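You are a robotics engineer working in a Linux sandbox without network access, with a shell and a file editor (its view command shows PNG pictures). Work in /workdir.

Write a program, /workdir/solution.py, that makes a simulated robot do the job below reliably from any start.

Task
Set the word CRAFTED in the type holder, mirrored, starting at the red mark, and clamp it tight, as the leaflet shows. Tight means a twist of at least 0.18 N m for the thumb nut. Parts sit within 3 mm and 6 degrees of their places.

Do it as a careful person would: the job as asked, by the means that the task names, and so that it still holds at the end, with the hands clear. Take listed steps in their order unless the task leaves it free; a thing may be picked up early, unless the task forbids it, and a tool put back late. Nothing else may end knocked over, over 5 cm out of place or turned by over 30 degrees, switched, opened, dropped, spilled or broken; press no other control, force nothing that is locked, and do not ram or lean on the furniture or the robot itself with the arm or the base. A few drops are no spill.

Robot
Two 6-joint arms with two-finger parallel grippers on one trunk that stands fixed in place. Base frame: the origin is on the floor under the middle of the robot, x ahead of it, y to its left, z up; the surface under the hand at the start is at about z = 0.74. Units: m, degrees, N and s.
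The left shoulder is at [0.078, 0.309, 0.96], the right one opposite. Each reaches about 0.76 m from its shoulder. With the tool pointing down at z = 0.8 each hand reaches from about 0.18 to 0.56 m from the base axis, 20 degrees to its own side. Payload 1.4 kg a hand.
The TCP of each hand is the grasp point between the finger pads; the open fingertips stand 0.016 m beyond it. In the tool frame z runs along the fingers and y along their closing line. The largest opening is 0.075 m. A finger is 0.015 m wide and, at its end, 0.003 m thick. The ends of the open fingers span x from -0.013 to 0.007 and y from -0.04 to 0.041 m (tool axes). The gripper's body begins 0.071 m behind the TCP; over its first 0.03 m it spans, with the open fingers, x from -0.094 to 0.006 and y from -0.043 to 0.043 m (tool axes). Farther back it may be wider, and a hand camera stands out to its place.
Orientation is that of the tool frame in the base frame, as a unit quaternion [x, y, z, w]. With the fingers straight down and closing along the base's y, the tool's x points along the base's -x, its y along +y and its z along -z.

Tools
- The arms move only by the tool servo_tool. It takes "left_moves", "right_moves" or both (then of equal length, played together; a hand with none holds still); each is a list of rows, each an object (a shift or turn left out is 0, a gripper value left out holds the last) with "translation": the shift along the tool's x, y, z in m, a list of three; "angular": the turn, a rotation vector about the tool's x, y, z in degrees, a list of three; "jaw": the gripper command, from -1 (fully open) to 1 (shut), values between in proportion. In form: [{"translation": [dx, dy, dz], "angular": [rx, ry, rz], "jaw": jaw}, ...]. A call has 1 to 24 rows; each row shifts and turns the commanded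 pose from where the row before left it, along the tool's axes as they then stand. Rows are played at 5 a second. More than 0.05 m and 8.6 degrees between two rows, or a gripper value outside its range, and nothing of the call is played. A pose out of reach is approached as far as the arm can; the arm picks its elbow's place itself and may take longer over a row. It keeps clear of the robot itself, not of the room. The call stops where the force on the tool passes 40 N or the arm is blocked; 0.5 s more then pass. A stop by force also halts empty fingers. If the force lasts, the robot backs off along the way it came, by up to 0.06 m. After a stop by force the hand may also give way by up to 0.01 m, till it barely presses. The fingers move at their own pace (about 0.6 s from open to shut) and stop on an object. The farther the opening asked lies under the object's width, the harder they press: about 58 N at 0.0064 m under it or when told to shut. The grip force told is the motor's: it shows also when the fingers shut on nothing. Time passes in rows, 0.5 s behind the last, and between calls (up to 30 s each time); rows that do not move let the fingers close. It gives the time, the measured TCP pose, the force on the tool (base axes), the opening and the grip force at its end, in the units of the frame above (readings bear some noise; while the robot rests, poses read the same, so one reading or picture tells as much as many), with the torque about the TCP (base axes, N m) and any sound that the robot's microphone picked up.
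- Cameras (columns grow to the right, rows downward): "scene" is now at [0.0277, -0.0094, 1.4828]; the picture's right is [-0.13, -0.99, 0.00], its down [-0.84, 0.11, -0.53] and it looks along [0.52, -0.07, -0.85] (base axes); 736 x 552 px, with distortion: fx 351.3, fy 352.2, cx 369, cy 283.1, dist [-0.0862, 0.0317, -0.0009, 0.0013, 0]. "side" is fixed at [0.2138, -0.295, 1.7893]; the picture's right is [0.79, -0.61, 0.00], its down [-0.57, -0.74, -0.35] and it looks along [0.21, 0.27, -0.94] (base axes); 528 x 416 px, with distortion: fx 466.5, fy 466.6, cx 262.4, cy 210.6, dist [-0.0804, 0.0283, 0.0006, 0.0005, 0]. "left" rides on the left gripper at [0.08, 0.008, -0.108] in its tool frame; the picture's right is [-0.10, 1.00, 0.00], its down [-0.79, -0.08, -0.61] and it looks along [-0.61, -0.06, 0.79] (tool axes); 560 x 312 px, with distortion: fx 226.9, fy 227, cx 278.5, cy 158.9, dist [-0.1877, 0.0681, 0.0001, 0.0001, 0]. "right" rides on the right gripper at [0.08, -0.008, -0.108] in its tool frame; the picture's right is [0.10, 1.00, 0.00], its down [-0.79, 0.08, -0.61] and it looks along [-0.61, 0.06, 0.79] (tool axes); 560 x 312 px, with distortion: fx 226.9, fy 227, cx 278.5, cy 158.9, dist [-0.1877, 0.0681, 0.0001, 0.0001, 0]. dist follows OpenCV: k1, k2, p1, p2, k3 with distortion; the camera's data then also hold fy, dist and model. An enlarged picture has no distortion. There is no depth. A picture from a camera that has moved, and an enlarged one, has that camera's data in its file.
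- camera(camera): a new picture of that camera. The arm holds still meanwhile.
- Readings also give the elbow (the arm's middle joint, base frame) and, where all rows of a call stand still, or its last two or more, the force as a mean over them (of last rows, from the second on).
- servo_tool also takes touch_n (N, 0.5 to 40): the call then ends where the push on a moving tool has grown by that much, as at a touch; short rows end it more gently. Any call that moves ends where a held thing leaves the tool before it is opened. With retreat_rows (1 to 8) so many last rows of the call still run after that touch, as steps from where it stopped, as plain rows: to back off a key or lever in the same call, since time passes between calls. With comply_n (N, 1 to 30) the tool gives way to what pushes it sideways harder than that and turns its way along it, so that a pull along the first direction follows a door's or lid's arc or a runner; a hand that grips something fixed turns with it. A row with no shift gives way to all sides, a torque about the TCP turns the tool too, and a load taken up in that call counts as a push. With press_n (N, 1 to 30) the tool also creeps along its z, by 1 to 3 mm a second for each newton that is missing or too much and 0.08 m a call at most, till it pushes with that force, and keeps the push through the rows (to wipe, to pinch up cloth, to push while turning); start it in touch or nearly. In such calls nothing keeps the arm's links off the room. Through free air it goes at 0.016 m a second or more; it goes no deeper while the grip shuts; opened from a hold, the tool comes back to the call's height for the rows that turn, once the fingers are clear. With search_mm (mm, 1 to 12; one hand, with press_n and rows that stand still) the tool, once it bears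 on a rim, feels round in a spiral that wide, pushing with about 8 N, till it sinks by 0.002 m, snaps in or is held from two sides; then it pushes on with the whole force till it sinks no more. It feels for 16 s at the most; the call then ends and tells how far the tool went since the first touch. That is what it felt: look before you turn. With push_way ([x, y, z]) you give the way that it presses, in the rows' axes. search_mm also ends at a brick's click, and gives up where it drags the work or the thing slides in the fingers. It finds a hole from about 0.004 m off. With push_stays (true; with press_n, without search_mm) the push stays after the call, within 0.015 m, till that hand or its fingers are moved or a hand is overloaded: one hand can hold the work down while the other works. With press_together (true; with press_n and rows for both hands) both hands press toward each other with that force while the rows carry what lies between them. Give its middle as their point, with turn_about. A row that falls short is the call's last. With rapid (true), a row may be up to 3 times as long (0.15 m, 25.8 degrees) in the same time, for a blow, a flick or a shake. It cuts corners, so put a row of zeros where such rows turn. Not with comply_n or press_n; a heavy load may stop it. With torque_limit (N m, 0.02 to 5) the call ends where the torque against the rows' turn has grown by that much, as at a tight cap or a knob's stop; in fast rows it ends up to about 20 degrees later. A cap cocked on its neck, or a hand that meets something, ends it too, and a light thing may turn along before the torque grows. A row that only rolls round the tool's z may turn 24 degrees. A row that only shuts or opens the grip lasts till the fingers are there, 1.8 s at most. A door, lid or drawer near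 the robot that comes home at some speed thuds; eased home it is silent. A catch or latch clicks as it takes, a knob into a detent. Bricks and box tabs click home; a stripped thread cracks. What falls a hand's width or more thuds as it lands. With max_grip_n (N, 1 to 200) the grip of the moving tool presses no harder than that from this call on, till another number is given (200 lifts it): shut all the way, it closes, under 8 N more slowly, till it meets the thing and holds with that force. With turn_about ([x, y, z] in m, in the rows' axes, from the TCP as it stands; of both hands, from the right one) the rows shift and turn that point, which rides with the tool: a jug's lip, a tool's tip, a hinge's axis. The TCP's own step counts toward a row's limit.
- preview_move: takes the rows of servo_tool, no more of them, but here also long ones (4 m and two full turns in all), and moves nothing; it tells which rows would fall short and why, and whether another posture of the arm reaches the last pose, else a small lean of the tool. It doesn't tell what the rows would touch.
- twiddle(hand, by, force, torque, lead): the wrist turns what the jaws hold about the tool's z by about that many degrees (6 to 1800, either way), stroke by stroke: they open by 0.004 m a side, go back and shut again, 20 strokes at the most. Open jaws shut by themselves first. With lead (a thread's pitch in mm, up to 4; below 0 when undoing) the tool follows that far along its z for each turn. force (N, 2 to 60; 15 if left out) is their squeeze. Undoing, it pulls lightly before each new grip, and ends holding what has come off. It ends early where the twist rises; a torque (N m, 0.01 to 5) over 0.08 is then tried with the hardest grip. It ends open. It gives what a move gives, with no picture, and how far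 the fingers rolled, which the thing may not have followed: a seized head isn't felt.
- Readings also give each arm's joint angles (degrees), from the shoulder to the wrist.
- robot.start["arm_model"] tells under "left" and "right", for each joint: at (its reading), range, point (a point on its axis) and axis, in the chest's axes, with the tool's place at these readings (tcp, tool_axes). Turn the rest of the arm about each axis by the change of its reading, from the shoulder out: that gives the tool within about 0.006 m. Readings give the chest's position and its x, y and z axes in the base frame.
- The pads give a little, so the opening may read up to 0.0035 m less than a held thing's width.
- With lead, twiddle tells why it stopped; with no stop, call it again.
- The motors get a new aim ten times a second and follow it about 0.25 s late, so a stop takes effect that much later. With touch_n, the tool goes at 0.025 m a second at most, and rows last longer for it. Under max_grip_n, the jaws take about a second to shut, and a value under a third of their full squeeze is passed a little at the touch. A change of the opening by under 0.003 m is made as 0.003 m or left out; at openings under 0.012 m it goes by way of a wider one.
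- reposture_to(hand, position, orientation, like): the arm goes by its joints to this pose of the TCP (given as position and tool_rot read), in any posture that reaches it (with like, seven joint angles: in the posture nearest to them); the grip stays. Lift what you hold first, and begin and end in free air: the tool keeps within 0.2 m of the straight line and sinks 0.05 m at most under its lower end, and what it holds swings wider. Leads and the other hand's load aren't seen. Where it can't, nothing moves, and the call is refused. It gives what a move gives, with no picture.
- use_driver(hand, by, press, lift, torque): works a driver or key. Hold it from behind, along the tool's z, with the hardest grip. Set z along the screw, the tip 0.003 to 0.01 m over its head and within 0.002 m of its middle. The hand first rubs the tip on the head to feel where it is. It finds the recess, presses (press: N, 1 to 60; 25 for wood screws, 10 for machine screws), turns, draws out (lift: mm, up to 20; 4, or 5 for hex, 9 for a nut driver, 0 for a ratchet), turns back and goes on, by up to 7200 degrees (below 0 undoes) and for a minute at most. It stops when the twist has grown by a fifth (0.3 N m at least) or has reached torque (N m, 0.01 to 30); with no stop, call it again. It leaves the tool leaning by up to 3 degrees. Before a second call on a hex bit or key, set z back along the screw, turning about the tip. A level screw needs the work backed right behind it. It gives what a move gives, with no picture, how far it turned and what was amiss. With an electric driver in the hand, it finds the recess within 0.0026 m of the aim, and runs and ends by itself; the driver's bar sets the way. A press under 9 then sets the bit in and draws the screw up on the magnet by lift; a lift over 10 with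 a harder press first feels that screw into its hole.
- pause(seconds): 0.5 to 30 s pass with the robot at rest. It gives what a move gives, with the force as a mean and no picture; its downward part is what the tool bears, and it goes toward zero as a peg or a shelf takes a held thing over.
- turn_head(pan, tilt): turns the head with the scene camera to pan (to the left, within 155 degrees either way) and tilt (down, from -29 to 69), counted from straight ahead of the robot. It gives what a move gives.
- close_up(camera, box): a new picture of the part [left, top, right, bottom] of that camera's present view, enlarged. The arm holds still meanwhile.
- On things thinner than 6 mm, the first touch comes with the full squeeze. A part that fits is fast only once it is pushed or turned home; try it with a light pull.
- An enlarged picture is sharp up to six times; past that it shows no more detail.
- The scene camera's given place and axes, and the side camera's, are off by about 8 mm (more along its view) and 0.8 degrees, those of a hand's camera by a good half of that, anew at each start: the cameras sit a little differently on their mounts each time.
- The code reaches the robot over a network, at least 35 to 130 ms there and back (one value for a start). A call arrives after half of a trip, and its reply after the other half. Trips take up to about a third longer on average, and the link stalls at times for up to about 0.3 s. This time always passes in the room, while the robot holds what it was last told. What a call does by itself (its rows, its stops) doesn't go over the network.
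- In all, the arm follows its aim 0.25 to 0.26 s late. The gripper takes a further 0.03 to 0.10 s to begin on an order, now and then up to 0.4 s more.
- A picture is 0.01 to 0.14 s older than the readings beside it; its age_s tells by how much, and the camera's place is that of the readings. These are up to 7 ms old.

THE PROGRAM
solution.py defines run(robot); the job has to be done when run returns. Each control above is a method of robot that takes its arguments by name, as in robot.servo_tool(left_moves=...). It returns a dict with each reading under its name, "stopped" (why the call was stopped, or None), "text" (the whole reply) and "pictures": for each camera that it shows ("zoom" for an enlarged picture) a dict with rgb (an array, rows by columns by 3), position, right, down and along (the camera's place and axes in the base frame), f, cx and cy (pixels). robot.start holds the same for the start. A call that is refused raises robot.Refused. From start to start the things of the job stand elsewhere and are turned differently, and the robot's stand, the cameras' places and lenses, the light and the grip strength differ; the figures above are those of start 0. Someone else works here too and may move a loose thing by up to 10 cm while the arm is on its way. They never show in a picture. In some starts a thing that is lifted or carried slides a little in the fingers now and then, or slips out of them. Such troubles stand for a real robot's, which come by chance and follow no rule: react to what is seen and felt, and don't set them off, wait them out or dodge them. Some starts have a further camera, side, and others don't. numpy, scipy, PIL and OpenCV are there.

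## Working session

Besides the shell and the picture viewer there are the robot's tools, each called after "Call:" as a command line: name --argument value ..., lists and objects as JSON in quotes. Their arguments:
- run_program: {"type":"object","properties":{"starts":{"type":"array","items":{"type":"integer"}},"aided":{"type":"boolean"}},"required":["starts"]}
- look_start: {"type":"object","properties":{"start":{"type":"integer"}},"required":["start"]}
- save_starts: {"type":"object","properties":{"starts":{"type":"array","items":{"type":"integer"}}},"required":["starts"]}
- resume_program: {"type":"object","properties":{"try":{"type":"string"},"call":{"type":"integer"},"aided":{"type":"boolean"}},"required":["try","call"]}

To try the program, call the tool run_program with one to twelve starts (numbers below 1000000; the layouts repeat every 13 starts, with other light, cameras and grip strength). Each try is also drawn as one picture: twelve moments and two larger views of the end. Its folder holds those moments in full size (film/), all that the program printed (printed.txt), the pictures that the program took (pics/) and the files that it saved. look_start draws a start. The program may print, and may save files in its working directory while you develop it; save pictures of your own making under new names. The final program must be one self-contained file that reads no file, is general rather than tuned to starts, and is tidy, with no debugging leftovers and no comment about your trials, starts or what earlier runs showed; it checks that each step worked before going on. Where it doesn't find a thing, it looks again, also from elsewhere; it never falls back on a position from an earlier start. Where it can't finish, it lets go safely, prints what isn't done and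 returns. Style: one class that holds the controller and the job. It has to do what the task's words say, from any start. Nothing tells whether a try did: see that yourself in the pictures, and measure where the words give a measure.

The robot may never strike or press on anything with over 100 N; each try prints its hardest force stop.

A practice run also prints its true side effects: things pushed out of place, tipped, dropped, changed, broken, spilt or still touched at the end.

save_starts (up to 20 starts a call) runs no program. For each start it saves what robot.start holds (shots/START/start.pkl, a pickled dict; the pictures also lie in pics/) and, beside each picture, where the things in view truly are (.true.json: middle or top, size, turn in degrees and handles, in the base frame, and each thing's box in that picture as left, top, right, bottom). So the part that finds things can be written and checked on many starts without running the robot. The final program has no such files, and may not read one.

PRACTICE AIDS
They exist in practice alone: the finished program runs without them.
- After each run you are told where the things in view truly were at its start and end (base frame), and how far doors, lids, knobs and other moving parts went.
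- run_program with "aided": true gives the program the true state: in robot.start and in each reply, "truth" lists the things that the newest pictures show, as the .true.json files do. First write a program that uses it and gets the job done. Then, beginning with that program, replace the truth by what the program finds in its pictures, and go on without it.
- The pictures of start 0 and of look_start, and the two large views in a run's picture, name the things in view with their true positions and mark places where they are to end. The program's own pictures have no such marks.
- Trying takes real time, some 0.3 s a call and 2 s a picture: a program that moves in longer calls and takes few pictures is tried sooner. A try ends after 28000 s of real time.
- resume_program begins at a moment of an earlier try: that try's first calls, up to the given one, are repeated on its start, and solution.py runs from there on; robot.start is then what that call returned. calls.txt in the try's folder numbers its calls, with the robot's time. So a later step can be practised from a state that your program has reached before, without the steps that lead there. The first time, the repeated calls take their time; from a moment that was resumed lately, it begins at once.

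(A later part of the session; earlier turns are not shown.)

```bash
cd /workdir && cat src/b_parts.py src/c_find.py
```

```text
# ---------------------------------------------------------------- the parts (mm)

TABLE = 0.74
BOARD, RAILS = 0.006, 0.008
WORD = "CRAFTED"
SPACER = "spacer"
ROW = [*WORD, SPACER]
WIDTHS = {"C": 14.7, "R": 15.1, "A": 16.7, "F": 12.1, "T": 14.3, "E": 12.6, "D": 15.8, "P": 13.4, "G": 16.1,
          SPACER: 12.0, "brass": 14.5}
HOLDER_END, HOLDER_TOP, SLOT_END, SLOT_FLOOR, STUD_AT, STUD_TOP = 115.15, 21.5, 58.1, 10.0, 97.2, 36.0
RED_MARK = np.array([0.053, -0.028, 0])
PLATE_LENGTH, PLATE_END = 0.2244, 0.0855
HOLES = np.array([(-STUD_AT, 0, 0), (STUD_AT, 0, 0)]) * MM
PLATE_SEAT, PLATE_TOP, THREAD_START, NUT_HEIGHT = 22.0, 26.0, 32.0, 11.0
FLOORS = TABLE + np.array([0.0008, BOARD + 0.0013, HOLDER_TOP * MM + 0.0013])
NUT_OVER = pose([0, 0, NUT_HEIGHT * MM], turn("x", 180))


def bend(x, y, rx, ry, start, end, n=9):
    """Points on a slightly squared ellipse."""
    angles = np.radians(np.linspace(start, end, n))
    c, s = np.cos(angles), np.sin(angles)
    r = (np.abs(c) ** 2.25 + np.abs(s) ** 2.25) ** (-1 / 2.25)
    return list(zip(x + rx * r * c, y + ry * r * s))


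def glyph_outlines():
    """The raised faces as they look from above: mirrored. Outlines run anticlockwise, holes clockwise."""
    return {
        "C": [bend(-0.1, 0, 6.2, 6.4, -155, 151, 24) + bend(-0.3, 0, 3.5, 4.3, 146, -150, 18)],
        "G": [bend(0, 0, 7, 6.4, -145, 154, 24) + bend(-0.1, 0, 4.1, 4.3, 150, -135, 18)
              + [(-4.1, -1.8), (-0.6, -1.8), (-0.6, 0.3), (-6.8, 0.3), (-6.8, -3.7)]],
        "R": [[(6.35, -6.3), (6.35, 6.3)] + bend(-1, 2.6, 4.7, 3.7, 90, 248) + [(-6.3, -6.3), (-3, -6.3), (0.3, -1.45), (3.45, -1.45), (3.45, -6.3)],
              [(3.45, 4.15), (3.45, 0.6)] + bend(-0.3, 2.4, 2.4, 1.78, 270, 90, 7)],
        "P": [[(5.5, -6.3), (5.5, 6.3)] + bend(-0.6, 2.22, 4.9, 4.08, 90, 270) + [(2.65, -1.85), (2.65, -6.3)],
              [(2.65, 4.2), (2.65, 0.2)] + bend(-0.1, 2.2, 2.6, 2, 270, 90, 7)],
        "D": [[(6.7, -6.3), (6.7, 6.3)] + bend(0.9, 0, 7.6, 6.3, 90, 270, 13),
              [(3.85, 4.2), (3.85, -4.2)] + bend(0.9, 0, 4.6, 4.2, 270, 90, 11)],
        "A": [[(7.1, -6.3), (1.7, 6.3), (-1.7, 6.3), (-7.1, -6.3), (-4.2, -6.3), (-2.95, -3.1), (2.95, -3.1), (4.2, -6.3)],
              [(2.2, -1.1), (-2.2, -1.1), (0, 4.3)]],
        "F": [[(4.9, -6.3), (4.9, 6.3), (-4.9, 6.3), (-4.9, 4.2), (2.05, 4.2), (2.05, 0.4), (-4.7, 0.4), (-4.7, -1.7), (2.05, -1.7), (2.05, -6.3)]],
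        "E": [[(5.15, -6.3), (5.15, 6.3), (-4.8, 6.3), (-4.8, 4.2), (2.45, 4.2), (2.45, 1.15), (-4.3, 1.15), (-4.3, -0.95), (2.45, -0.95),
               (2.45, -4.2), (-5.15, -4.2), (-5.15, -6.3)]],
        "T": [[(1.45, -6.3), (1.45, 4.2), (5.9, 4.2), (5.9, 6.3), (-5.9, 6.3), (-5.9, 4.2), (-1.45, 4.2), (-1.45, -6.3)]],
    }


GLYPHS = glyph_outlines()


def packed(name):
    """A piece's pose in the holder when the row is pushed up to the red mark."""
    before = sum(WIDTHS[other] for other in ROW[:ROW.index(name)])
    return pose(np.array([SLOT_END - before - WIDTHS[name] / 2, 0, SLOT_FLOOR]) * MM)


@cache
def piece_shape(name, width=None):
    """A letter or the spacer: x along the row, y away from the reader, z up from its foot."""
    x, top = (width or WIDTHS[name]) / 2, 25.0 if name == SPACER else 27.0
    foot = slab(1 - x, x - 1, -9, 9, 0) + box(-x, x, -10, 10, 1, 12)
    body = box(-x, x, -8, 8, 12, top - 0.8) + slab(0.8 - x, x - 0.8, -7.2, 7.2, top)
    outlines = GLYPHS.get(name, [])
    marks = [line for outline in outlines for line in loop([(u, v, 30) for u, v in outline])]
    veils = [] if name == SPACER else [box(1.4 - x, x - 1.4, -6.2, 6.2, top, 29.6)]
    return shape([foot, body], marks, 0.7, veils=veils)


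@cache
def holder_shape():
    """x runs along the slot towards the red mark."""
    solids = [box(-HOLDER_END, HOLDER_END, -30, 30, 2, SLOT_FLOOR)]
    for s in (-1, 1):
        section = ((10.3, SLOT_FLOOR), (10.3, HOLDER_TOP - 1), (11.3, HOLDER_TOP), (30, HOLDER_TOP), (30, SLOT_FLOOR))
        solids += [box(s * SLOT_END, s * HOLDER_END, -30, 30, SLOT_FLOOR, HOLDER_TOP),
                   [(x, s * y, z) for x in (-SLOT_END, SLOT_END) for y, z in section]]
    studs = [ring(x, 0, HOLDER_TOP, 3, 16) + ring(x, 0, STUD_TOP - 0.6, 3, 16) + ring(x, 0, STUD_TOP, 2.4, 16) for x in (-STUD_AT, STUD_AT)]
    seams = loop([(x * HOLDER_END, y * 30, SLOT_FLOOR + 0.4) for x, y in ((-1, -1), (1, -1), (1, 1), (-1, 1))])
    return shape(solids + studs + [box(44, 62, -32, -20.6, 2, 22.6)], seams, 1.5, [0] * 5 + [1, 1, 2])


@cache
def plate_shape():
    solids = [box(-58.9, 58.9, s * 8.85, s * 19, 0.15, 3.85) for s in (-1, 1)]
    outline = [(58.9, -19), (58.9, 19)] + bend(106.7, 13.5, 5.5, 5.5, 0, 90, 5) + bend(106.7, -13.5, 5.5, 5.5, -90, 0, 5)
    solids += [[(s * x, y, z) for x, y in outline for z in (0.15, 3.85)] for s in (-1, 1)]
    return shape(solids, loop(ring(STUD_AT, 0, 3.9, 3.4, 20)) + loop(ring(-STUD_AT, 0, 3.9, 3.4, 20)), 1.5)


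@cache
def nut_shape():
    rings = [ring(0, 0, z, r, 48) for z, r in ((0, 12.4), (0.8, 13.2), (NUT_HEIGHT - 0.8, 13.2), (NUT_HEIGHT, 12.4))]
    return shape([sum(rings, [])], loop(ring(0, 0, NUT_HEIGHT, 4.05, 24)) + loop(ring(0, 0, 0, 4.05, 24)))


@lru_cache(64)
def finger_shape(opening):
    """Both fingers in the tool frame; only their outline near the tips is used for fitting."""
    solids = []
    for s in (-1, 1):
        def section(x, z, inner, outer):
            return [(x, s * (opening / 2 + y), z) for y in (inner, outer)]
        tip = section(4.8, 15, 0.1, 3.1) + section(0, 16.5, 0.1, 3.1) + section(-9.8, 11.65, 0.1, 3.1)
        middle = section(-28.6, -13.7, 0.35, 7.5) + section(6.5, -13.7, 0.35, 7.5)
        root = section(6.5, -30, 4.3, 14.5) + section(-50, -30, 4.3, 14.5)
        solids += [tip + middle, middle + root, root + section(6.5, -71, 5, 25) + section(-90, -71, 5, 25)]
    form = shape(solids, step=0.7, creases=False)
    near = form.points[:, 2] > -29 * MM
    form.points, form.tangents, form.marked = form.points[near], form.tangents[near], form.marked[near]
    return form


# ---------------------------------------------------------------- finding things in the head's pictures

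PATCH = 0.5 * MM
FACE_ANGLES = np.arange(0, 360, 6)
STANCES = {"upright": np.eye(3), "side": turn("y", 90), "front": turn("y", 98) @ turn("z", 90), "head": turn("y", 180)}
LYING = ("side", "front")


def thing(name, form, T, stance="upright", doubt=spread_of([0.0015, 0.0015, 0.0007], [0.2, 0.2, 2.5]), support=0.0):
    """Something in the room.

    doubt is the covariance of its pose, tried lists the names that were found not to fit it, and the fingertips stay above floor.
    """
    return Record(identity=object(), name=name, form=form, T=T, stance=stance, doubt=doubt, support=support, sure=False, tried=[], floor=FLOORS[0])


def kinds_of(name):
    """The ways in which a thing may rest, as (name, shape, stance). A letter that doesn't stand is just a brass piece of its width."""
    if name == "nut":
        return [(name, nut_shape(), stance) for stance in ("upright", "side")]
    fallen = ("brass", piece_shape("brass", WIDTHS[name])) if name in GLYPHS else (name, piece_shape(name))
    return [(name, piece_shape(name), "upright")] + [(*fallen, stance) for stance in (*LYING, "head")]


def block(name, outline, height, slant=(0, 0)):
    """An obstacle over an outline on the table (m); its top may be shifted by slant."""
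    corners = [(*(p + np.multiply(k, slant)), TABLE + k * height) for p in outline for k in (0, 1)]
    corners = np.array(corners) / MM
    return thing(name, Record(hulls=[planes_of(corners)], tones=[0], corners=corners * MM), pose())


def middle_of(item):
    corners = item.form.corners
    return apply(item.T, (corners.min(0) + corners.max(0)) / 2)


def resting(form, stance, place, yaw):
    """The pose of a shape that rests with its middle over a place on the ground."""
    R = turn("z", yaw) @ stance
    middle = R @ (form.corners.min(0) + form.corners.max(0)) / 2
    return pose([place[0] - middle[0], place[1] - middle[1], place[2] - (form.corners @ R[2]).min()], R)


def materials(view, cloth):
    """Masks of what the picture shows, told by each pixel's colour beside that of the table's cloth."""
    level = np.log(cv2.GaussianBlur(view.rgb, (0, 0), 0.7) + 4) - np.log(cloth + 4)
    warm, cold = level[..., 0] - level[..., 1], level[..., 2] - level[..., 1]
    red = (warm > 0.65) & (cold > -0.35)
    return Record(green=(warm < 0.09) & (np.abs(cold) < 0.09), red=red, brass=(cold < -0.42) & ~red,
                  wood=(warm > 0.2) & (cold < -0.04) & (cold > -0.42) & ~red,
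                  grey=(warm + cold > 0.15) & (cold > 0.03) & ~red, light=level[..., 1])


def morph(mask, operation, size):
    return cv2.morphologyEx(mask.astype(np.uint8), operation, cv2.getStructuringElement(cv2.MORPH_ELLIPSE, (size, size))) > 0


def blobs(mask, least=1):
    """The pixel lists of a mask's connected parts, the largest first."""
    count, labels, stats, _ = cv2.connectedComponentsWithStats(mask.astype(np.uint8))
    order = sorted(range(1, count), key=lambda k: -stats[k, 4])
    return [np.argwhere(labels == k)[:, ::-1].astype(float) for k in order if stats[k, 4] >= least]


def filled(view, pixels, margin=0):
    """The mask of the convex hull of some pixels, widened by margin."""
    mask = np.zeros(view.rgb.shape[:2], np.uint8)
    cv2.fillConvexPoly(mask, cv2.convexHull(np.round(np.clip(pixels, -9000, 9000)).astype(np.int32)), 1)
    return morph(mask, cv2.MORPH_DILATE, 2 * margin + 1)


def silhouette(view, item, margin=0):
    return filled(view, project(view, apply(item.T, item.form.corners)), margin)


def oblong(view, pixels, z):
    """Middle, direction of the long side, length and corners of the rectangle around pixels at height z."""
    rectangle = cv2.minAreaRect((on_plane(view, pixels, z)[:, :2] / MM).astype(np.float32))
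    middle, (a, b), angle = rectangle
    return Record(middle=np.array(middle) * MM, yaw=angle + 90 * (b > a), length=max(a, b) * MM, width=min(a, b) * MM,
                  corners=cv2.boxPoints(rectangle).astype(float) * MM)


def fit(view, form, T, spread, covers=(), reach=0.0, reaches=(5, 4, 3, 2, 2)):
    """Fit one shape to one picture, after a search within reach (m) if one is given."""
    start = best_shift(view, form, T, covers, reach)[1] if reach else T
    return refine([(view, [(form, pose())])], start, T, spread, covers, reaches)


def slopes(image):
    return np.stack([cv2.Sobel(image, cv2.CV_32F, *order, scale=0.125) for order in ((1, 0), (0, 1))])


@cache
def face_patterns():
    """The brightness slopes of each letter's face at each angle, as rows of unit length."""
    rows = []
    for outlines in GLYPHS.values():
        for angle in FACE_ANGLES:
            mask = np.zeros((160, 160), np.uint8)
            corners = [np.array(outline) * MM @ turn("z", angle)[:2, :2].T * 4 / PATCH + 79.5 for outline in outlines]
            cv2.fillPoly(mask, [np.round(16 * c).astype(np.int32) for c in corners], 255, shift=4)
            face = cv2.resize(mask, (40, 40), interpolation=cv2.INTER_AREA).astype(np.float32)
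            rows.append(unit(slopes(cv2.GaussianBlur(face, (0, 0), 0.8)).ravel()))
    return np.array(rows, np.float32)


def read_face(view, place, z, reach, expected=None):
    """The letter that best matches a face at height z within reach of a place, with its score, middle and yaw."""
    n = int(reach / PATCH)
    steps = (np.arange(-n - 20, n + 20) + 0.5) * PATCH
    x, y = np.meshgrid(place[0] + steps, place[1] + steps)
    soft = sample(view.soft, project(view, np.stack([x, y, np.full_like(x, z)], -1)))
    slope = slopes(soft[..., 1] - 0.3 * soft[..., 2])
    slope /= np.sqrt((slope ** 2).sum(0) + 0.25 ** 2)
    windows = sliding_window_view(slope, (2, 40, 40)).reshape((2 * n + 1) ** 2, -1)
    scores = (face_patterns() @ windows.T).reshape(len(GLYPHS), len(FACE_ANGLES), 2 * n + 1, 2 * n + 1) / 20
    name, score = max(zip(GLYPHS, scores), key=lambda pair: pair[1].max() + 0.05 * (pair[0] == expected))
    angle, row, column = np.unravel_index(score.argmax(), score.shape)
    return Record(name=name, score=float(score.max()), yaw=FACE_ANGLES[angle], place=np.array(place[:2]) + (np.array([column, row]) - n) * PATCH)


def locate(view, form, T, spread, covers, reach, axis=UP):
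    """The best fit of a shape near pose T; where the first try is poor, it is tried turned about an axis, nearer and farther."""
    size = np.ptp(form.corners, axis=0).max()
    swing, depth = min(np.degrees(0.006 / size), 10), unit(T[:3, 3] - view.T[:3, 3]) * reach / 3
    best = None
    for angle, nearer in ((0, 0), (1, 0), (-1, 0), (0, 1), (0, -1), (2, 0), (-2, 0), (1, 1), (-1, 1), (1, -1), (-1, -1)):
        start = nudged(T, np.r_[depth * nearer, np.radians(swing * angle) * np.asarray(axis)])
        start = best_shift(view, form, start, covers, reach)[1]
        found = refine([(view, [(form, pose())])], start, T, spread, covers, (9, 8, 6, 5, 4, 3, 2, 2))
        if best is None or found.support > best.support:
            best = found
        if best.support > 0.66:
            break
    return best


def cloth_colour(view):
    """The colour of the table's cloth: the median of the greenest pixels."""
    rgb = cv2.GaussianBlur(view.rgb, (0, 0), 2)[::3, ::3].reshape(-1, 3)
    green = np.log((rgb[:, 1] + 4) ** 2 / (rgb[:, 0] + 4) ** 1.5 / (rgb[:, 2] + 4) ** 0.5)
    tint = np.log(rgb[:, 2] + 4) - np.log(rgb[:, 1] + 4)
    chosen = green > np.quantile(green, 0.85) - 0.04
    return np.median(rgb[chosen & (np.abs(tint - np.median(tint[chosen])) < 0.1)], 0)


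def sight_of(view, closer):
    """A wide view sorted into materials, with the part that shows the table; closer takes a close view of a point."""
    seen = materials(view, cloth_colour(view))
    table = morph(filled(view, blobs(morph(seen.green, cv2.MORPH_OPEN, 5))[0]), cv2.MORPH_ERODE, 9)
    table &= on_plane(view, np.indices(table.shape)[::-1].transpose(1, 2, 0), TABLE)[..., 0] > 0.25
    return Record(view=view, materials=seen, table=table, closer=closer, close_views=[])


def dark_bars(sight, known, sheen):
    """Rectangles around the long dark things, leaving out the known ones. Grey may be lighter by sheen."""
    seen = sight.materials
    dark = ~seen.green & ~seen.brass & (seen.light < sheen * seen.grey - 0.12) & sight.table
    for item in known:
        dark &= ~silhouette(sight.view, item, 3)
    bars = [oblong(sight.view, pixels, TABLE + 0.016) for pixels in blobs(morph(dark, cv2.MORPH_OPEN, 3), 150)]
    return [bar for bar in bars if 0.06 < bar.length < 0.3]


def holder_guesses(sight, marks):
    """For each red mark, the pose round it at which the holder best covers what is iron and leaves the cloth beside it free."""
    seen, guesses = sight.materials, []
    iron = (seen.grey | seen.red | ~seen.green & (seen.light < -0.12)).astype(np.float32)
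    top, beside = (np.array([(x, y, HOLDER_TOP) for x in range(-110, 111, 10) for y in ys]) * MM for ys in ((-20, 0, 20), (-58, 44)))
    for point in marks:
        poses = np.array([flat([*point[:2], TABLE], yaw) @ pose(-RED_MARK) for yaw in range(0, 360, 2)])
        covered, around = (sample(iron, project(sight.view, placed(poses, points))).mean(1) for points in (top, beside))
        merit = gaussian_filter1d(covered - around, 1.5, mode="wrap")
        if merit.max() > 0.35:
            guesses.append((merit.max(), poses[merit.argmax()]))
    return [T for _, T in sorted(guesses, key=lambda guess: -guess[0])]


def close_view(sight, point):
    """A close view that shows the point well inside; a new one is only taken if none does."""
    for view in sight.close_views:
        if inside(view, project(view, point), 0.035 * view.f / np.linalg.norm(point - view.T[:3, 3])):
            return view
    sight.close_views.append(sight.closer(point))
    return sight.close_views[-1]


def differences(before, view):
    """Where a view differs from an earlier one of the same camera pose."""
    if before is None:
        return np.ones(view.rgb.shape[:2], bool)
    change = cv2.GaussianBlur(np.log(view.rgb + 12) - np.log(before.rgb + 12), (0, 0), 1.0)
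    return np.abs(change - np.median(change, (0, 1))).max(2) > 0.11
```

```bash
cd /workdir && cat src/g_plan.py; cat src/d_arm.py
```

```text
    # ------------------------------------------------------------ planning

    def tightness(self, tools, opening, item, grace=0.0):
        """A cost for each of some tool poses: it grows as the hand nears other things, and where a grip has just failed."""
        fingers, body = (placed(tools, points) for points in hand_points(round(opening / MM)))
        others = self.obstacles(item) + [STAND]
        room = np.minimum(clearance(fingers, others), np.minimum(clearance(body, others), body[..., 2].min(1) - TABLE) - 0.005)
        failures = sum(np.linalg.norm((tools - T) * [1, 1, 1, 8], axis=(1, 2)) < 0.2 for T in self.failed_grips)
        touches = (room < 0.001 - grace) | (fingers[..., 2].min(1) < TABLE - grace)
        return np.where(touches, np.inf, 2 * np.maximum(1 - room / 0.008, 0) ** 2 + failures)

    def reach_cost(self, arm, tools):
        nominal = tools.copy()
        nominal[..., :3, 3] -= arm.error[6:9]
        return strain(ik(arm.base, nominal) - arm.error[:6])

    def grace(self):
        """By how much tighter places are tried when the work stalls."""
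        return np.clip(self.stalls - 3, 0, 3) * MM

    def grip_costs(self, item, swivels, spare, without):
        """What it costs each arm to have its hand on a thing, by swivel and tilt."""
        costs = np.full((len(self.arms), len(SWIVELS), len(TILTS)), np.inf)
        for k in np.flatnonzero(np.isin(SWIVELS, swivels)):
            tools = np.array([grip_on(item, SWIVELS[k], tilt) for tilt in TILTS])
            costs[:, k] = [self.reach_cost(arm, tools) + AWKWARD for arm in self.arms]
            able = np.isfinite(costs[:, k]).any(0)
            width = width_across(item, tools[0])[1]
            costs[:, k, able] += self.tightness(tools[able], width + 2 * spare, without, self.grace())
            if spare:
                costs[:, k, able] += np.where(np.isinf(self.tightness(tools[able], width, without, self.grace() + MM)), 8, 0)
        return costs

    def spot_costs(self, arm, item):
        """How hard it is for an arm to work on a thing on the table, by spot, heading and tilt."""
        others = self.obstacles(item)
        near, far = (clearance(np.array([ring(*spot, TABLE + 0.003, radius, 12) for spot in SPOTS]), others) for radius in (0.02, 0.065))
        return self.reach_cost(arm, spot_tools()) + spot_penalties() + np.where(near < 0.02, np.inf, 1 - far / 0.03)[:, None, None]

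    def plan(self, item, goal, wanted):
        """The next move that brings a thing towards its goal: straight there, or first to a free spot, turned or set upright."""
        swivels = SWIVELS if item.name == "nut" else (0, 180)
        turns = swivels if item.name in ("nut", SPACER) else (0,)
        ends = self.grip_costs(thing(item.name, item.form, goal), swivels, 0.0, item)
        ends[..., TILTS > STRETCHED] = np.inf
        twins = np.array([np.roll(ends, -int(angle / 15), 1) for angle in turns])
        picks = self.grip_costs(item, SWIVELS, SPARE, item)
        if not is_round(item):
            picks += np.array([0, 3, 4, np.inf])[np.abs(wrap(SWIVELS, 90)).astype(int) // 15, None]
        direct = picks + twins
        twin, a, k, j = np.unravel_index(direct.argmin(), direct.shape)
        limit = direct.min() if wanted and lean_of(item.T) < 8 else np.inf
        detour = self.plan_detour(item, picks, twins.min(0), limit - 2 * self.detours)
        if detour or not np.isfinite(limit):
            return detour
        item.T = item.T @ flat((0, 0, 0), -turns[twin])
        return Record(arm=self.arms[a], grip=inv(item.T) @ grip_on(item, (SWIVELS[k] + turns[twin]) % 360, TILTS[j]), rest=None)

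    def plan_detour(self, item, picks, ends, limit):
        """The best move to a free spot, if it and what must follow cost less than limit.

        An option holds the grips' costs, the tilt at which each is put down, the cost of going on from each spot and
        bearing, and by how many swivels the hand's heading leads that bearing. What doesn't stand is tipped by a quarter turn.
        """
        efforts = np.array([self.spot_costs(arm, item) for arm in self.arms])
        then, squared = onward(efforts, ends), (np.arange(len(SWIVELS)) + 3) // 6 * 6
        options = [(picks, TILTS, then, squared)]
        if item.stance != "upright":
            then = np.minimum(then, then.min() + 4)
            then = np.roll(then + np.roll(then, 12, 1), 6 * (item.stance == "front"), 1) / 2
            if item.stance == "head":
                then = np.minimum(efforts[..., 0], np.roll(efforts[..., TILTS == STRETCHED][..., 0], 12, 2)).min(0)
            swing, allowed = (98, 20) if item.stance == "front" else (90, 12)
            options, rightings = [], np.full_like(picks, np.inf)
            for k, sign in ((0, 1), (12, -1)):
                tilts = np.clip(np.round((TILTS + sign * swing) / 5).astype(int) * 5, -35, 45)
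                lean = np.abs(TILTS + sign * swing - tilts)
                extra = np.full(picks.shape[1:], np.inf)
                extra[... if is_round(item) else k] = np.where(lean > allowed, np.inf, 1.5 * (lean / allowed) ** 2)
                options.append((picks + extra, tilts, then, np.full_like(squared, k)))
                rest = (efforts + np.roll(then, k, 1)[..., None]).min((1, 2))[:, np.searchsorted(TILTS, tilts)]
                rightings = np.minimum(rightings, extra + rest[:, None])
            options.append((picks, TILTS, onward(efforts, rightings), squared))
        best = None
        for takes, tilts, then, leads in options:
            a, k, j = np.nonzero(np.isfinite(takes))
            yaw = (leads[k, None] + np.arange(len(SWIVELS))) % len(SWIVELS)
            total = takes[a, k, j][:, None, None] + efforts[a[:, None], :, yaw, np.searchsorted(TILTS, tilts[j])[:, None]] + then.T
            for index in np.argsort(total, None)[:1500]:
                n, y, spot = np.unravel_index(index, total.shape)
                if total[n, y, spot] >= limit:
                    break
                pick = grip_on(item, SWIVELS[k[n]], TILTS[j[n]])
                hold = hold_on(item, pick)
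                tool = set_down_pose(item.form, hold, SPOTS[spot], SWIVELS[yaw[n, y]], tilts[j[n]])
                cost = total[n, y, spot] + self.tightness(tool[None], width_across(item, pick)[1] + 2 * SPARE, item)[0]
                if cost < limit:
                    best, limit = Record(arm=self.arms[a[n]], grip=inv(item.T) @ pick, rest=tool @ hold), cost
        return best

    def plan_plate(self, plate, goal):
        """The move of the plate to its goal, unless it lies on edge. Far away it is taken with a cant, which it may lose in the fingers."""
        if abs(plate.T[2, 1]) > 0.15:
            return None
        ways = np.array(list(product((0, 180), TILTS[TILTS >= 0], (0, -3, 3, -6, 6))))
        best, least = None, np.inf
        for along in (0.0, 0.012, -0.012, 0.024, -0.024, 0.036, -0.036):
            picks, squares = (np.array([plate_grip(plate, *way, along) for way in ways * [1, 1, k]]) for k in (1, 0))
            width = width_across(plate, squares[0])[1]
            awkward = ((ways[:, 1] - 15) / 35) ** 2 + (ways[:, 2] / 6) ** 2 + (along / 0.03) ** 2
            awkward += self.tightness(picks, width + 2 * SPARE, plate, self.grace())
            for arm, half in product(self.arms, (0, 180)):
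                turned = plate.T @ flat((0, 0, 0), half)
                ends = [shifted(goal, 0.003 * UP) @ inv(turned) @ tools for tools in (picks, squares)]
                costs = awkward + self.reach_cost(arm, picks) + np.mean([self.reach_cost(arm, tools) for tools in ends], 0)
                costs += self.tightness(ends[0], width, plate)
                if costs.min() < least:
                    best, least = Record(arm=arm, turned=turned, grip=inv(turned) @ picks[costs.argmin()], rest=None), costs.min()
        if best:
            plate.T = best.turned
        return best

    def plate_rests(self):
        """Where the plate can be laid down, each with a cost, the best first: its rails, and free spots on the table."""
        spots = np.array([flat([*spot, TABLE], yaw_of(self.holder.T)) for spot in SPOTS])
        room = clearance(placed(spots, plate_shape().points), self.obstacles(self.plate))
        costs = 4 - 100 * room + 5 * np.linalg.norm(SPOTS - (0.4, 0), axis=1)
        return [(self.plate_home, 0)] * (self.plate_home is not None) + [(spots[k], costs[k]) for k in np.argsort(costs) if room[k] > 0.015]

    def plan_plate_detour(self, plate):
        """The move of a plate that has no room at its sides: by an end, with one finger in its window, to its rails or a free spot."""
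        ways = list(product((-PLATE_END, PLATE_END), (-90, 90), TILTS[TILTS >= -15]))
        grips = np.array([grip_pose((end, 0), yaw, tilt, 0.001, 0.004) for end, yaw, tilt in ways])
        opening = width_across(plate, plate.T @ grips[0])[1] + 2 * SPARE
        picks = self.tightness(plate.T @ grips, opening, plate, self.grace() + MM) + [((tilt - 35) / 25) ** 2 for _, _, tilt in ways]
        best, least = None, np.inf
        for rest, extra in self.plate_rests():
            extra += 10 * (apart(rest, plate.T) < 0.01)
            for arm, turned in product(self.arms, (rest, rest @ flat((0, 0, 0), 180))):
                costs = extra + picks + self.reach_cost(arm, plate.T @ grips) + self.reach_cost(arm, turned @ grips)
                if costs.min() < least:
                    costs += self.tightness(turned @ grips, opening, plate)
                if costs.min() < least:
                    best, least = Record(arm=arm, grip=grips[costs.argmin()], rest=turned), costs.min()
        return best

    def refuge(self, arm, item):
        """Where the thing just taken can be put down if its move fails: back where it was, unless that is on the holder."""
        if not self.on_holder(item):
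            return item.T
        if item.name == "plate":
            return next((T @ flat((0, 0, 0), 180 * (T[:3, 0] @ item.T[:3, 0] < 0)) for T, _ in self.plate_rests()), None)
        tilt = np.abs(TILTS - np.degrees(np.arcsin(-self.tool(arm)[2, 0]))).argmin()
        efforts = self.spot_costs(arm, item)[..., tilt]
        spot, yaw = np.unravel_index(efforts.argmin(), efforts.shape)
        return set_down_pose(item.form, arm.hold, SPOTS[spot], SWIVELS[yaw], TILTS[tilt]) @ arm.hold

    def plan_strokes(self, nut):
        """The arm, tilt and headings of the widest stroke that turns a nut on its stud."""
        best = None
        for arm in self.arms:
            yaws = heading(nut.T[:3, 3] - arm.base) + np.arange(90, -91, -5)
            for tilt in range(10, 41, 5):
                tools = np.array([self.stroke_pose(nut, yaw, tilt) for yaw in yaws])
                cost = self.reach_cost(arm, tools) + 0.5 * self.tightness(tools, NUT_ROOM, nut)
                for limit in (0.2, 0.5, 1, 2):
                    for run in np.split(np.arange(len(yaws)), np.flatnonzero(np.diff(cost < limit)) + 1):
                        merit = len(run) - 0.2 * abs(tilt - 15) - 20 * limit
                        if len(run) > 8 and cost[run[0]] < limit and (best is None or merit > best.merit):
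                            best = Record(arm=arm, nut=nut, tilt=tilt, first=yaws[run[0]], last=yaws[run[-1]], merit=merit)
        return best

    def stroke_pose(self, nut, yaw, tilt):
        return grip_pose(nut.T[:3, 3], yaw, tilt, nut.T[2, 3] + 0.004, nut.T[2, 3] + NUT_HEIGHT * MM)


# ---------------------------------------------------------------- the arms
# Joints, in degrees: swing, shoulder, elbow, wrist pitch, wrist side, roll.

ARM_BASES = {"left": (0.06, 0.3, 0), "right": (0.06, -0.3, 0)}
SHOULDER_OUT, UPPER_ARM, FOREARM, WRIST, HAND, HAND_OFFSET = 0.02, 0.264, 0.2523, 0.074, 0.1663, 0.044
ELBOW_CROOK = np.radians(13.76)
JOINT_RANGE = np.array([(-100, -60, 20, -85, -84, -116), (100, 100, 165, 85, 84, 116)])
STRETCHED = 45
DOWN = np.diag([-1.0, 1.0, -1.0])

# Friction and play make a joint's end place depend on the way it came, so exact moves always end in these directions.
APPROACH = np.array([-1, 1, 1, -1, 1, 1])
BACK_OFF = np.array([1.3, 0, 1.5, 0, 1.8, 1.6])
LAG_ON, LAG_BACK = np.array([0.37, 1.6, 0.3, 1.1, 1.0, 0.7]), np.array([0.43, 1.9, 1.25, 1.35, 1.2, 0.9])
PLAY = np.array([0.185, 0, 0, 0, 0.175, 0.12])

# An arm's error: six joint offsets, a shift of its base, and a twist of the tool that holds only near the present posture.
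LOCAL_DOUBT = spread_of(0.0025, 0.7)
ARM_DOUBT = block_diag(np.diag([2.0, 2, 2, 2.5, 2.5, 2]) ** 2, np.eye(3) * 0.01 ** 2, LOCAL_DOUBT)


def fk(base, q):
    swing, shoulder, elbow, wrist, side, roll = np.radians(q)
    out, left = np.array([np.cos(swing), np.sin(swing), 0]), np.array([-np.sin(swing), np.cos(swing), 0])
    fore, pitch = shoulder + elbow - ELBOW_CROOK, shoulder + elbow + wrist - np.pi / 2
    ahead, under = np.cos(pitch) * out - np.sin(pitch) * UP, -np.sin(pitch) * out - np.cos(pitch) * UP
    centre = (base + (SHOULDER_OUT + UPPER_ARM * np.sin(shoulder) + FOREARM * np.sin(fore)) * out
              + (UPPER_ARM * np.cos(shoulder) + FOREARM * np.cos(fore)) * UP + WRIST * ahead)
    z, y0 = np.cos(side) * ahead + np.sin(side) * left, np.cos(side) * left - np.sin(side) * ahead
    x, y = np.cos(roll) * under + np.sin(roll) * y0, np.cos(roll) * y0 - np.sin(roll) * under
    return pose(centre + HAND * z + HAND_OFFSET * x, np.column_stack([x, y, z]))


def ik(base, T):
    """Joints for a pose or an array of poses; out of reach, the elbow comes out straight."""
    x, z = T[..., :3, 0], T[..., :3, 2]
    centre = T[..., :3, 3] - HAND * z - HAND_OFFSET * x - base
    swing = np.arctan2(centre[..., 1], centre[..., 0])
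    out = np.stack([np.cos(swing), np.sin(swing), 0 * swing], -1)
    side = np.arcsin(np.clip((z * np.cross(UP, out)).sum(-1), -1, 1))
    pitch = np.arctan2(-z[..., 2], (z * out).sum(-1))
    r = np.hypot(centre[..., 0], centre[..., 1]) - SHOULDER_OUT - WRIST * np.cos(pitch)
    h = centre[..., 2] + WRIST * np.sin(pitch)
    fold = np.arccos(np.clip((r * r + h * h - UPPER_ARM ** 2 - FOREARM ** 2) / (2 * UPPER_ARM * FOREARM), -1, 1))
    shoulder = np.arctan2(r, h) - np.arctan2(FOREARM * np.sin(fold), UPPER_ARM + FOREARM * np.cos(fold))
    elbow = fold + ELBOW_CROOK
    under = -np.sin(pitch)[..., None] * out - np.cos(pitch)[..., None] * UP
    roll = np.arctan2((np.cross(under, x) * z).sum(-1), (under * x).sum(-1))
    return np.degrees(np.stack([swing, shoulder, elbow, pitch - shoulder - elbow + np.pi / 2, side, roll], -1))


def jacobian(base, q):
    """The tool's twist for a degree of each joint."""
    T = fk(base, q)
    return np.column_stack([gap(T, fk(base, q + 0.01 * joint)) / 0.01 for joint in np.eye(6)])


def lifted(base, q, rise):
    """Joints that put the TCP straight above where q has it, by the shoulder and the wrist alone."""
    q = np.array(q, float)
    goal = fk(base, q)[:3, 3] + rise * UP
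    for _ in range(3):
        at = fk(base, q)[:3, 3]
        moves = np.column_stack([fk(base, q + np.eye(6)[k])[:3, 3] - at for k in (1, 3)])
        q[[1, 3]] += np.linalg.lstsq(moves, goal - at, rcond=None)[0]
    q[3] = np.clip(q[3], -84, 84)
    return q


def strain(q):
    """A cost that grows as joints near their limits, and is infinite where they leave no room to work."""
    q = np.asarray(q)
    room = np.stack([q[..., 2] - 25, 150 - q[..., 2], 79 - np.abs(q[..., 3]), 78 - np.abs(q[..., 4]),
                     112 - np.abs(q[..., 5]), q[..., 1] + 25, 75 - np.abs(q[..., 0])], -1)
    cost = np.maximum(1 - room / [25, 10, 10, 15, 15, 10, 10], 0) ** 2 @ [3.5, 1, 1, 1, 1, 1, 1]
    return np.where(room.min(-1) < 0, np.inf, cost)


def between(a, b, count):
    return [a + (b - a) * (i + 1) / count for i in range(count)]


def rows_to(arm, T):
    """Rows of servo_tool that lead the arm's commanded pose on to T, rounded as finely as the robot takes them."""
    way, rows = gap(arm.aim, T), []
    for left in range(int(max(np.linalg.norm(way[:3]) / 0.048, np.degrees(np.linalg.norm(way[3:])) / 8.4)) + 1, 0, -1):
        step = inv(arm.aim) @ nudged(arm.aim, gap(arm.aim, T) / left)
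        shift, spin = step[:3, 3].round(4), np.degrees(rotvec(step[:3, :3])).round(2)
        arm.aim = arm.aim @ pose(shift, Rotation.from_rotvec(np.radians(spin)).as_matrix())
        rows.append({"translation": shift.tolist(), "angular": spin.tolist()})
    return rows


def jaw_for(opening):
    return float(np.clip(1 - opening / 0.038, -1, 1))


@lru_cache(1024)
def hand_turn(yaw, tilt):
    """The tool's axes with its closing line level: pointing down, tipped by tilt towards the heading yaw."""
    return turn("z", yaw) @ turn("y", -tilt) @ DOWN


def finger_face(step):
    """Points (x, z in mm) that fill the side view of a finger up to the gripper's body."""
    outline = np.array([(6.5, -71), (6.5, 8), (4.8, 15), (0, 16.5), (-9.8, 11.65), (-28.6, -13.7), (-94, -71)], np.float32)
    rim = [p + (q - p) * k for p, q in loop(outline) for k in np.arange(0, 1, step / np.linalg.norm(q - p))]
    grid = [(x, z) for x in np.arange(-30, 7, step) for z in np.arange(-14, 16, step)]
    return np.array(rim + [p for p in grid if cv2.pointPolygonTest(outline, p, False) > 0], float)


PAD = finger_face(1.0) * MM


@lru_cache(64)
def hand_points(opening_mm):
    """Points on the fingers, and on the gripper's body and the camera, in the tool frame."""
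    face = finger_face(5.0)
    thickness = np.interp(face[:, 1], [-54, -30, -13.7, 16.5], [24.5, 14.5, 7.5, 3.1])
    fingers = [np.column_stack([face[:, 0], s * (opening_mm / 2 + k * thickness), face[:, 1]]) for s in (-1, 1) for k in (0, 1)]
    body = [(x, y, z) for x, z in ((-94, -71), (-94, -101), (6, -71)) for y in range(-44, 45, 11)]
    camera = [(x, y, z) for x, z in ((69, -116), (80, -108), (91, -99), (100, -110), (108, -122)) for y in range(-24, 25, 12)]
    wrist = [point for z in (-140, -200) for point in ring(-44, 0, z, 40, 8)]
    return np.concatenate(fingers) * MM, np.array(body + camera + wrist) * MM


def clearance(points, obstacles):
    """The least distance from each set of points (last axis but one) to the obstacles, up to 0.03 m."""
    low, high = points.min(-2), points.max(-2)
    least = np.full(points.shape[:-2], 0.03)
    for item in obstacles:
        corners = apply(item.T, item.form.corners)
        near = np.all((low < corners.max(0) + 0.03) & (high > corners.min(0) - 0.03), -1)
        local = apply(inv(item.T), points[near])
        close = np.all((local > item.form.corners.min(0) - 0.03) & (local < item.form.corners.max(0) + 0.03), -1)
        distance = np.full(close.shape, 0.03)
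        distance[close] = np.min([(local[close] @ planes[:, :3].T + planes[:, 3]).max(-1) for planes in item.form.hulls], 0)
        least[near] = np.minimum(least[near], distance.min(-1))
    return least


def grip_pose(place, yaw, tilt, low, high, front=None, back=None):
    """The tool's pose with the fingertips down to height low on a thing that reaches up to high.

    What the pads cover is centred over place; or, along the heading, it ends at front or begins at back from there.
    """
    R = hand_turn(0, tilt)
    ahead, up = PAD @ R[0, [0, 2]], PAD @ R[2, [0, 2]]
    covered = ahead[up - up.min() < high - low]
    shift = front - covered.max() if front is not None else back - covered.min() if back is not None else -covered.mean()
    return flat([place[0], place[1], low - up.min()], yaw) @ pose([shift, 0, 0], R)


def bearing(item):
    """The heading that a thing's grips are counted from: towards its head if it lies, else its x."""
    return heading(item.T[:3, 2]) if item.stance in LYING else yaw_of(item.T)


def is_round(item):
    """Whether a thing can be gripped alike from every heading."""
    return item.name == "nut" and item.stance not in LYING


def grip_on(item, swivel, tilt):
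    """The tool's pose on a thing. The pads stay clear of a piece's side that meets its neighbour; far away, the tips alone take it."""
    corners, yaw = apply(item.T, item.form.corners), bearing(item) + swivel
    foot, top = corners[:, 2].min(), corners[:, 2].max()
    if item.stance in LYING:
        free, low = (0.0025, 0.0064) if item.name == "nut" else (0.0135, 0.0035)
        edge = {0: {"back": free}, 180: {"front": -free}}.get(swivel)
        return grip_pose(item.T[:3, 3] if edge else middle_of(item), yaw, tilt, max(foot + low, item.floor), top, **edge or {})
    if item.name not in WIDTHS:
        middle, (low, high) = middle_of(item), (-0.003, 0.0055) if item.name == "nut" else (-0.0045, 0.002)
        return grip_pose(middle, yaw, tilt, max(middle[2] + low, item.floor), max(middle[2], item.floor) + high)
    side = (WIDTHS[item.name] / 2 - 1) * MM
    edge = {"front": 0.0055} if tilt > STRETCHED else {0: {"front": side}, 180: {"back": -side}}.get(swivel, {})
    return grip_pose(middle_of(item), yaw, tilt, foot + np.interp(tilt, [STRETCHED, 55], [0.0148, 0.0193]), min(top, foot + 0.027), **edge)


def plate_grip(plate, swivel, tilt, cant, along):
    """The tool's pose on the plate, some way along it from its middle, and canted about its length to gain reach."""
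    middle = middle_of(plate)
    place = middle + along * plate.T[:3, 0] - 0.15 * MM * abs(cant) * UP
    return pose(place, turn(plate.T[:3, 0], cant)) @ shifted(grip_on(plate, swivel, tilt), -middle)


def within_jaws(item, tool):
    """The corners of a thing that lie between the open fingers."""
    return item.form.corners[np.abs(apply(inv(tool) @ item.T, item.form.corners)[:, 1]) < 0.05]


def width_across(item, tool):
    """The least and the greatest width that the jaws may find on a thing."""
    corners = within_jaws(item, tool)
    if item.name in WIDTHS:
        corners = corners[corners[:, 2] > 0.0125] if abs(item.T[:3, 2] @ tool[:3, 1]) < 0.1 else corners
    span = np.ptp(apply(item.T, corners) @ tool[:3, 1])
    square = is_round(item) or np.abs(item.T[:3, :3].T @ tool[:3, 1]).max() > 0.985
    doubt = 0.0025 * (item.name == "brass")
    return (span if square else 0.012) - doubt, span + doubt


def hold_on(item, tool):
    """A thing's pose in the tool frame once the pads have centred it and turned it square."""
    corners = within_jaws(item, tool)
    middle = apply(item.T, (corners.min(0) + corners.max(0)) / 2)
    across = item.T[:3, np.abs(item.T[:3, :3].T @ tool[:3, 1]).argmax()]
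    angle = wrap(heading(tool[:3, 1]) - heading(across), 180) * (not is_round(item))
    return shifted(inv(tool) @ flat(middle, angle) @ shifted(item.T, -middle), [0, -apply(inv(tool), middle)[1], 0])


def set_down_pose(form, hold, place, yaw, tilt):
    """The tool's pose that rests a held shape on the table at a place."""
    tool = pose(R=hand_turn(yaw, tilt))
    corners = apply(tool @ hold, form.corners)
    return shifted(tool, [*(place - corners.mean(0)[:2]), TABLE - corners[:, 2].min()])
```

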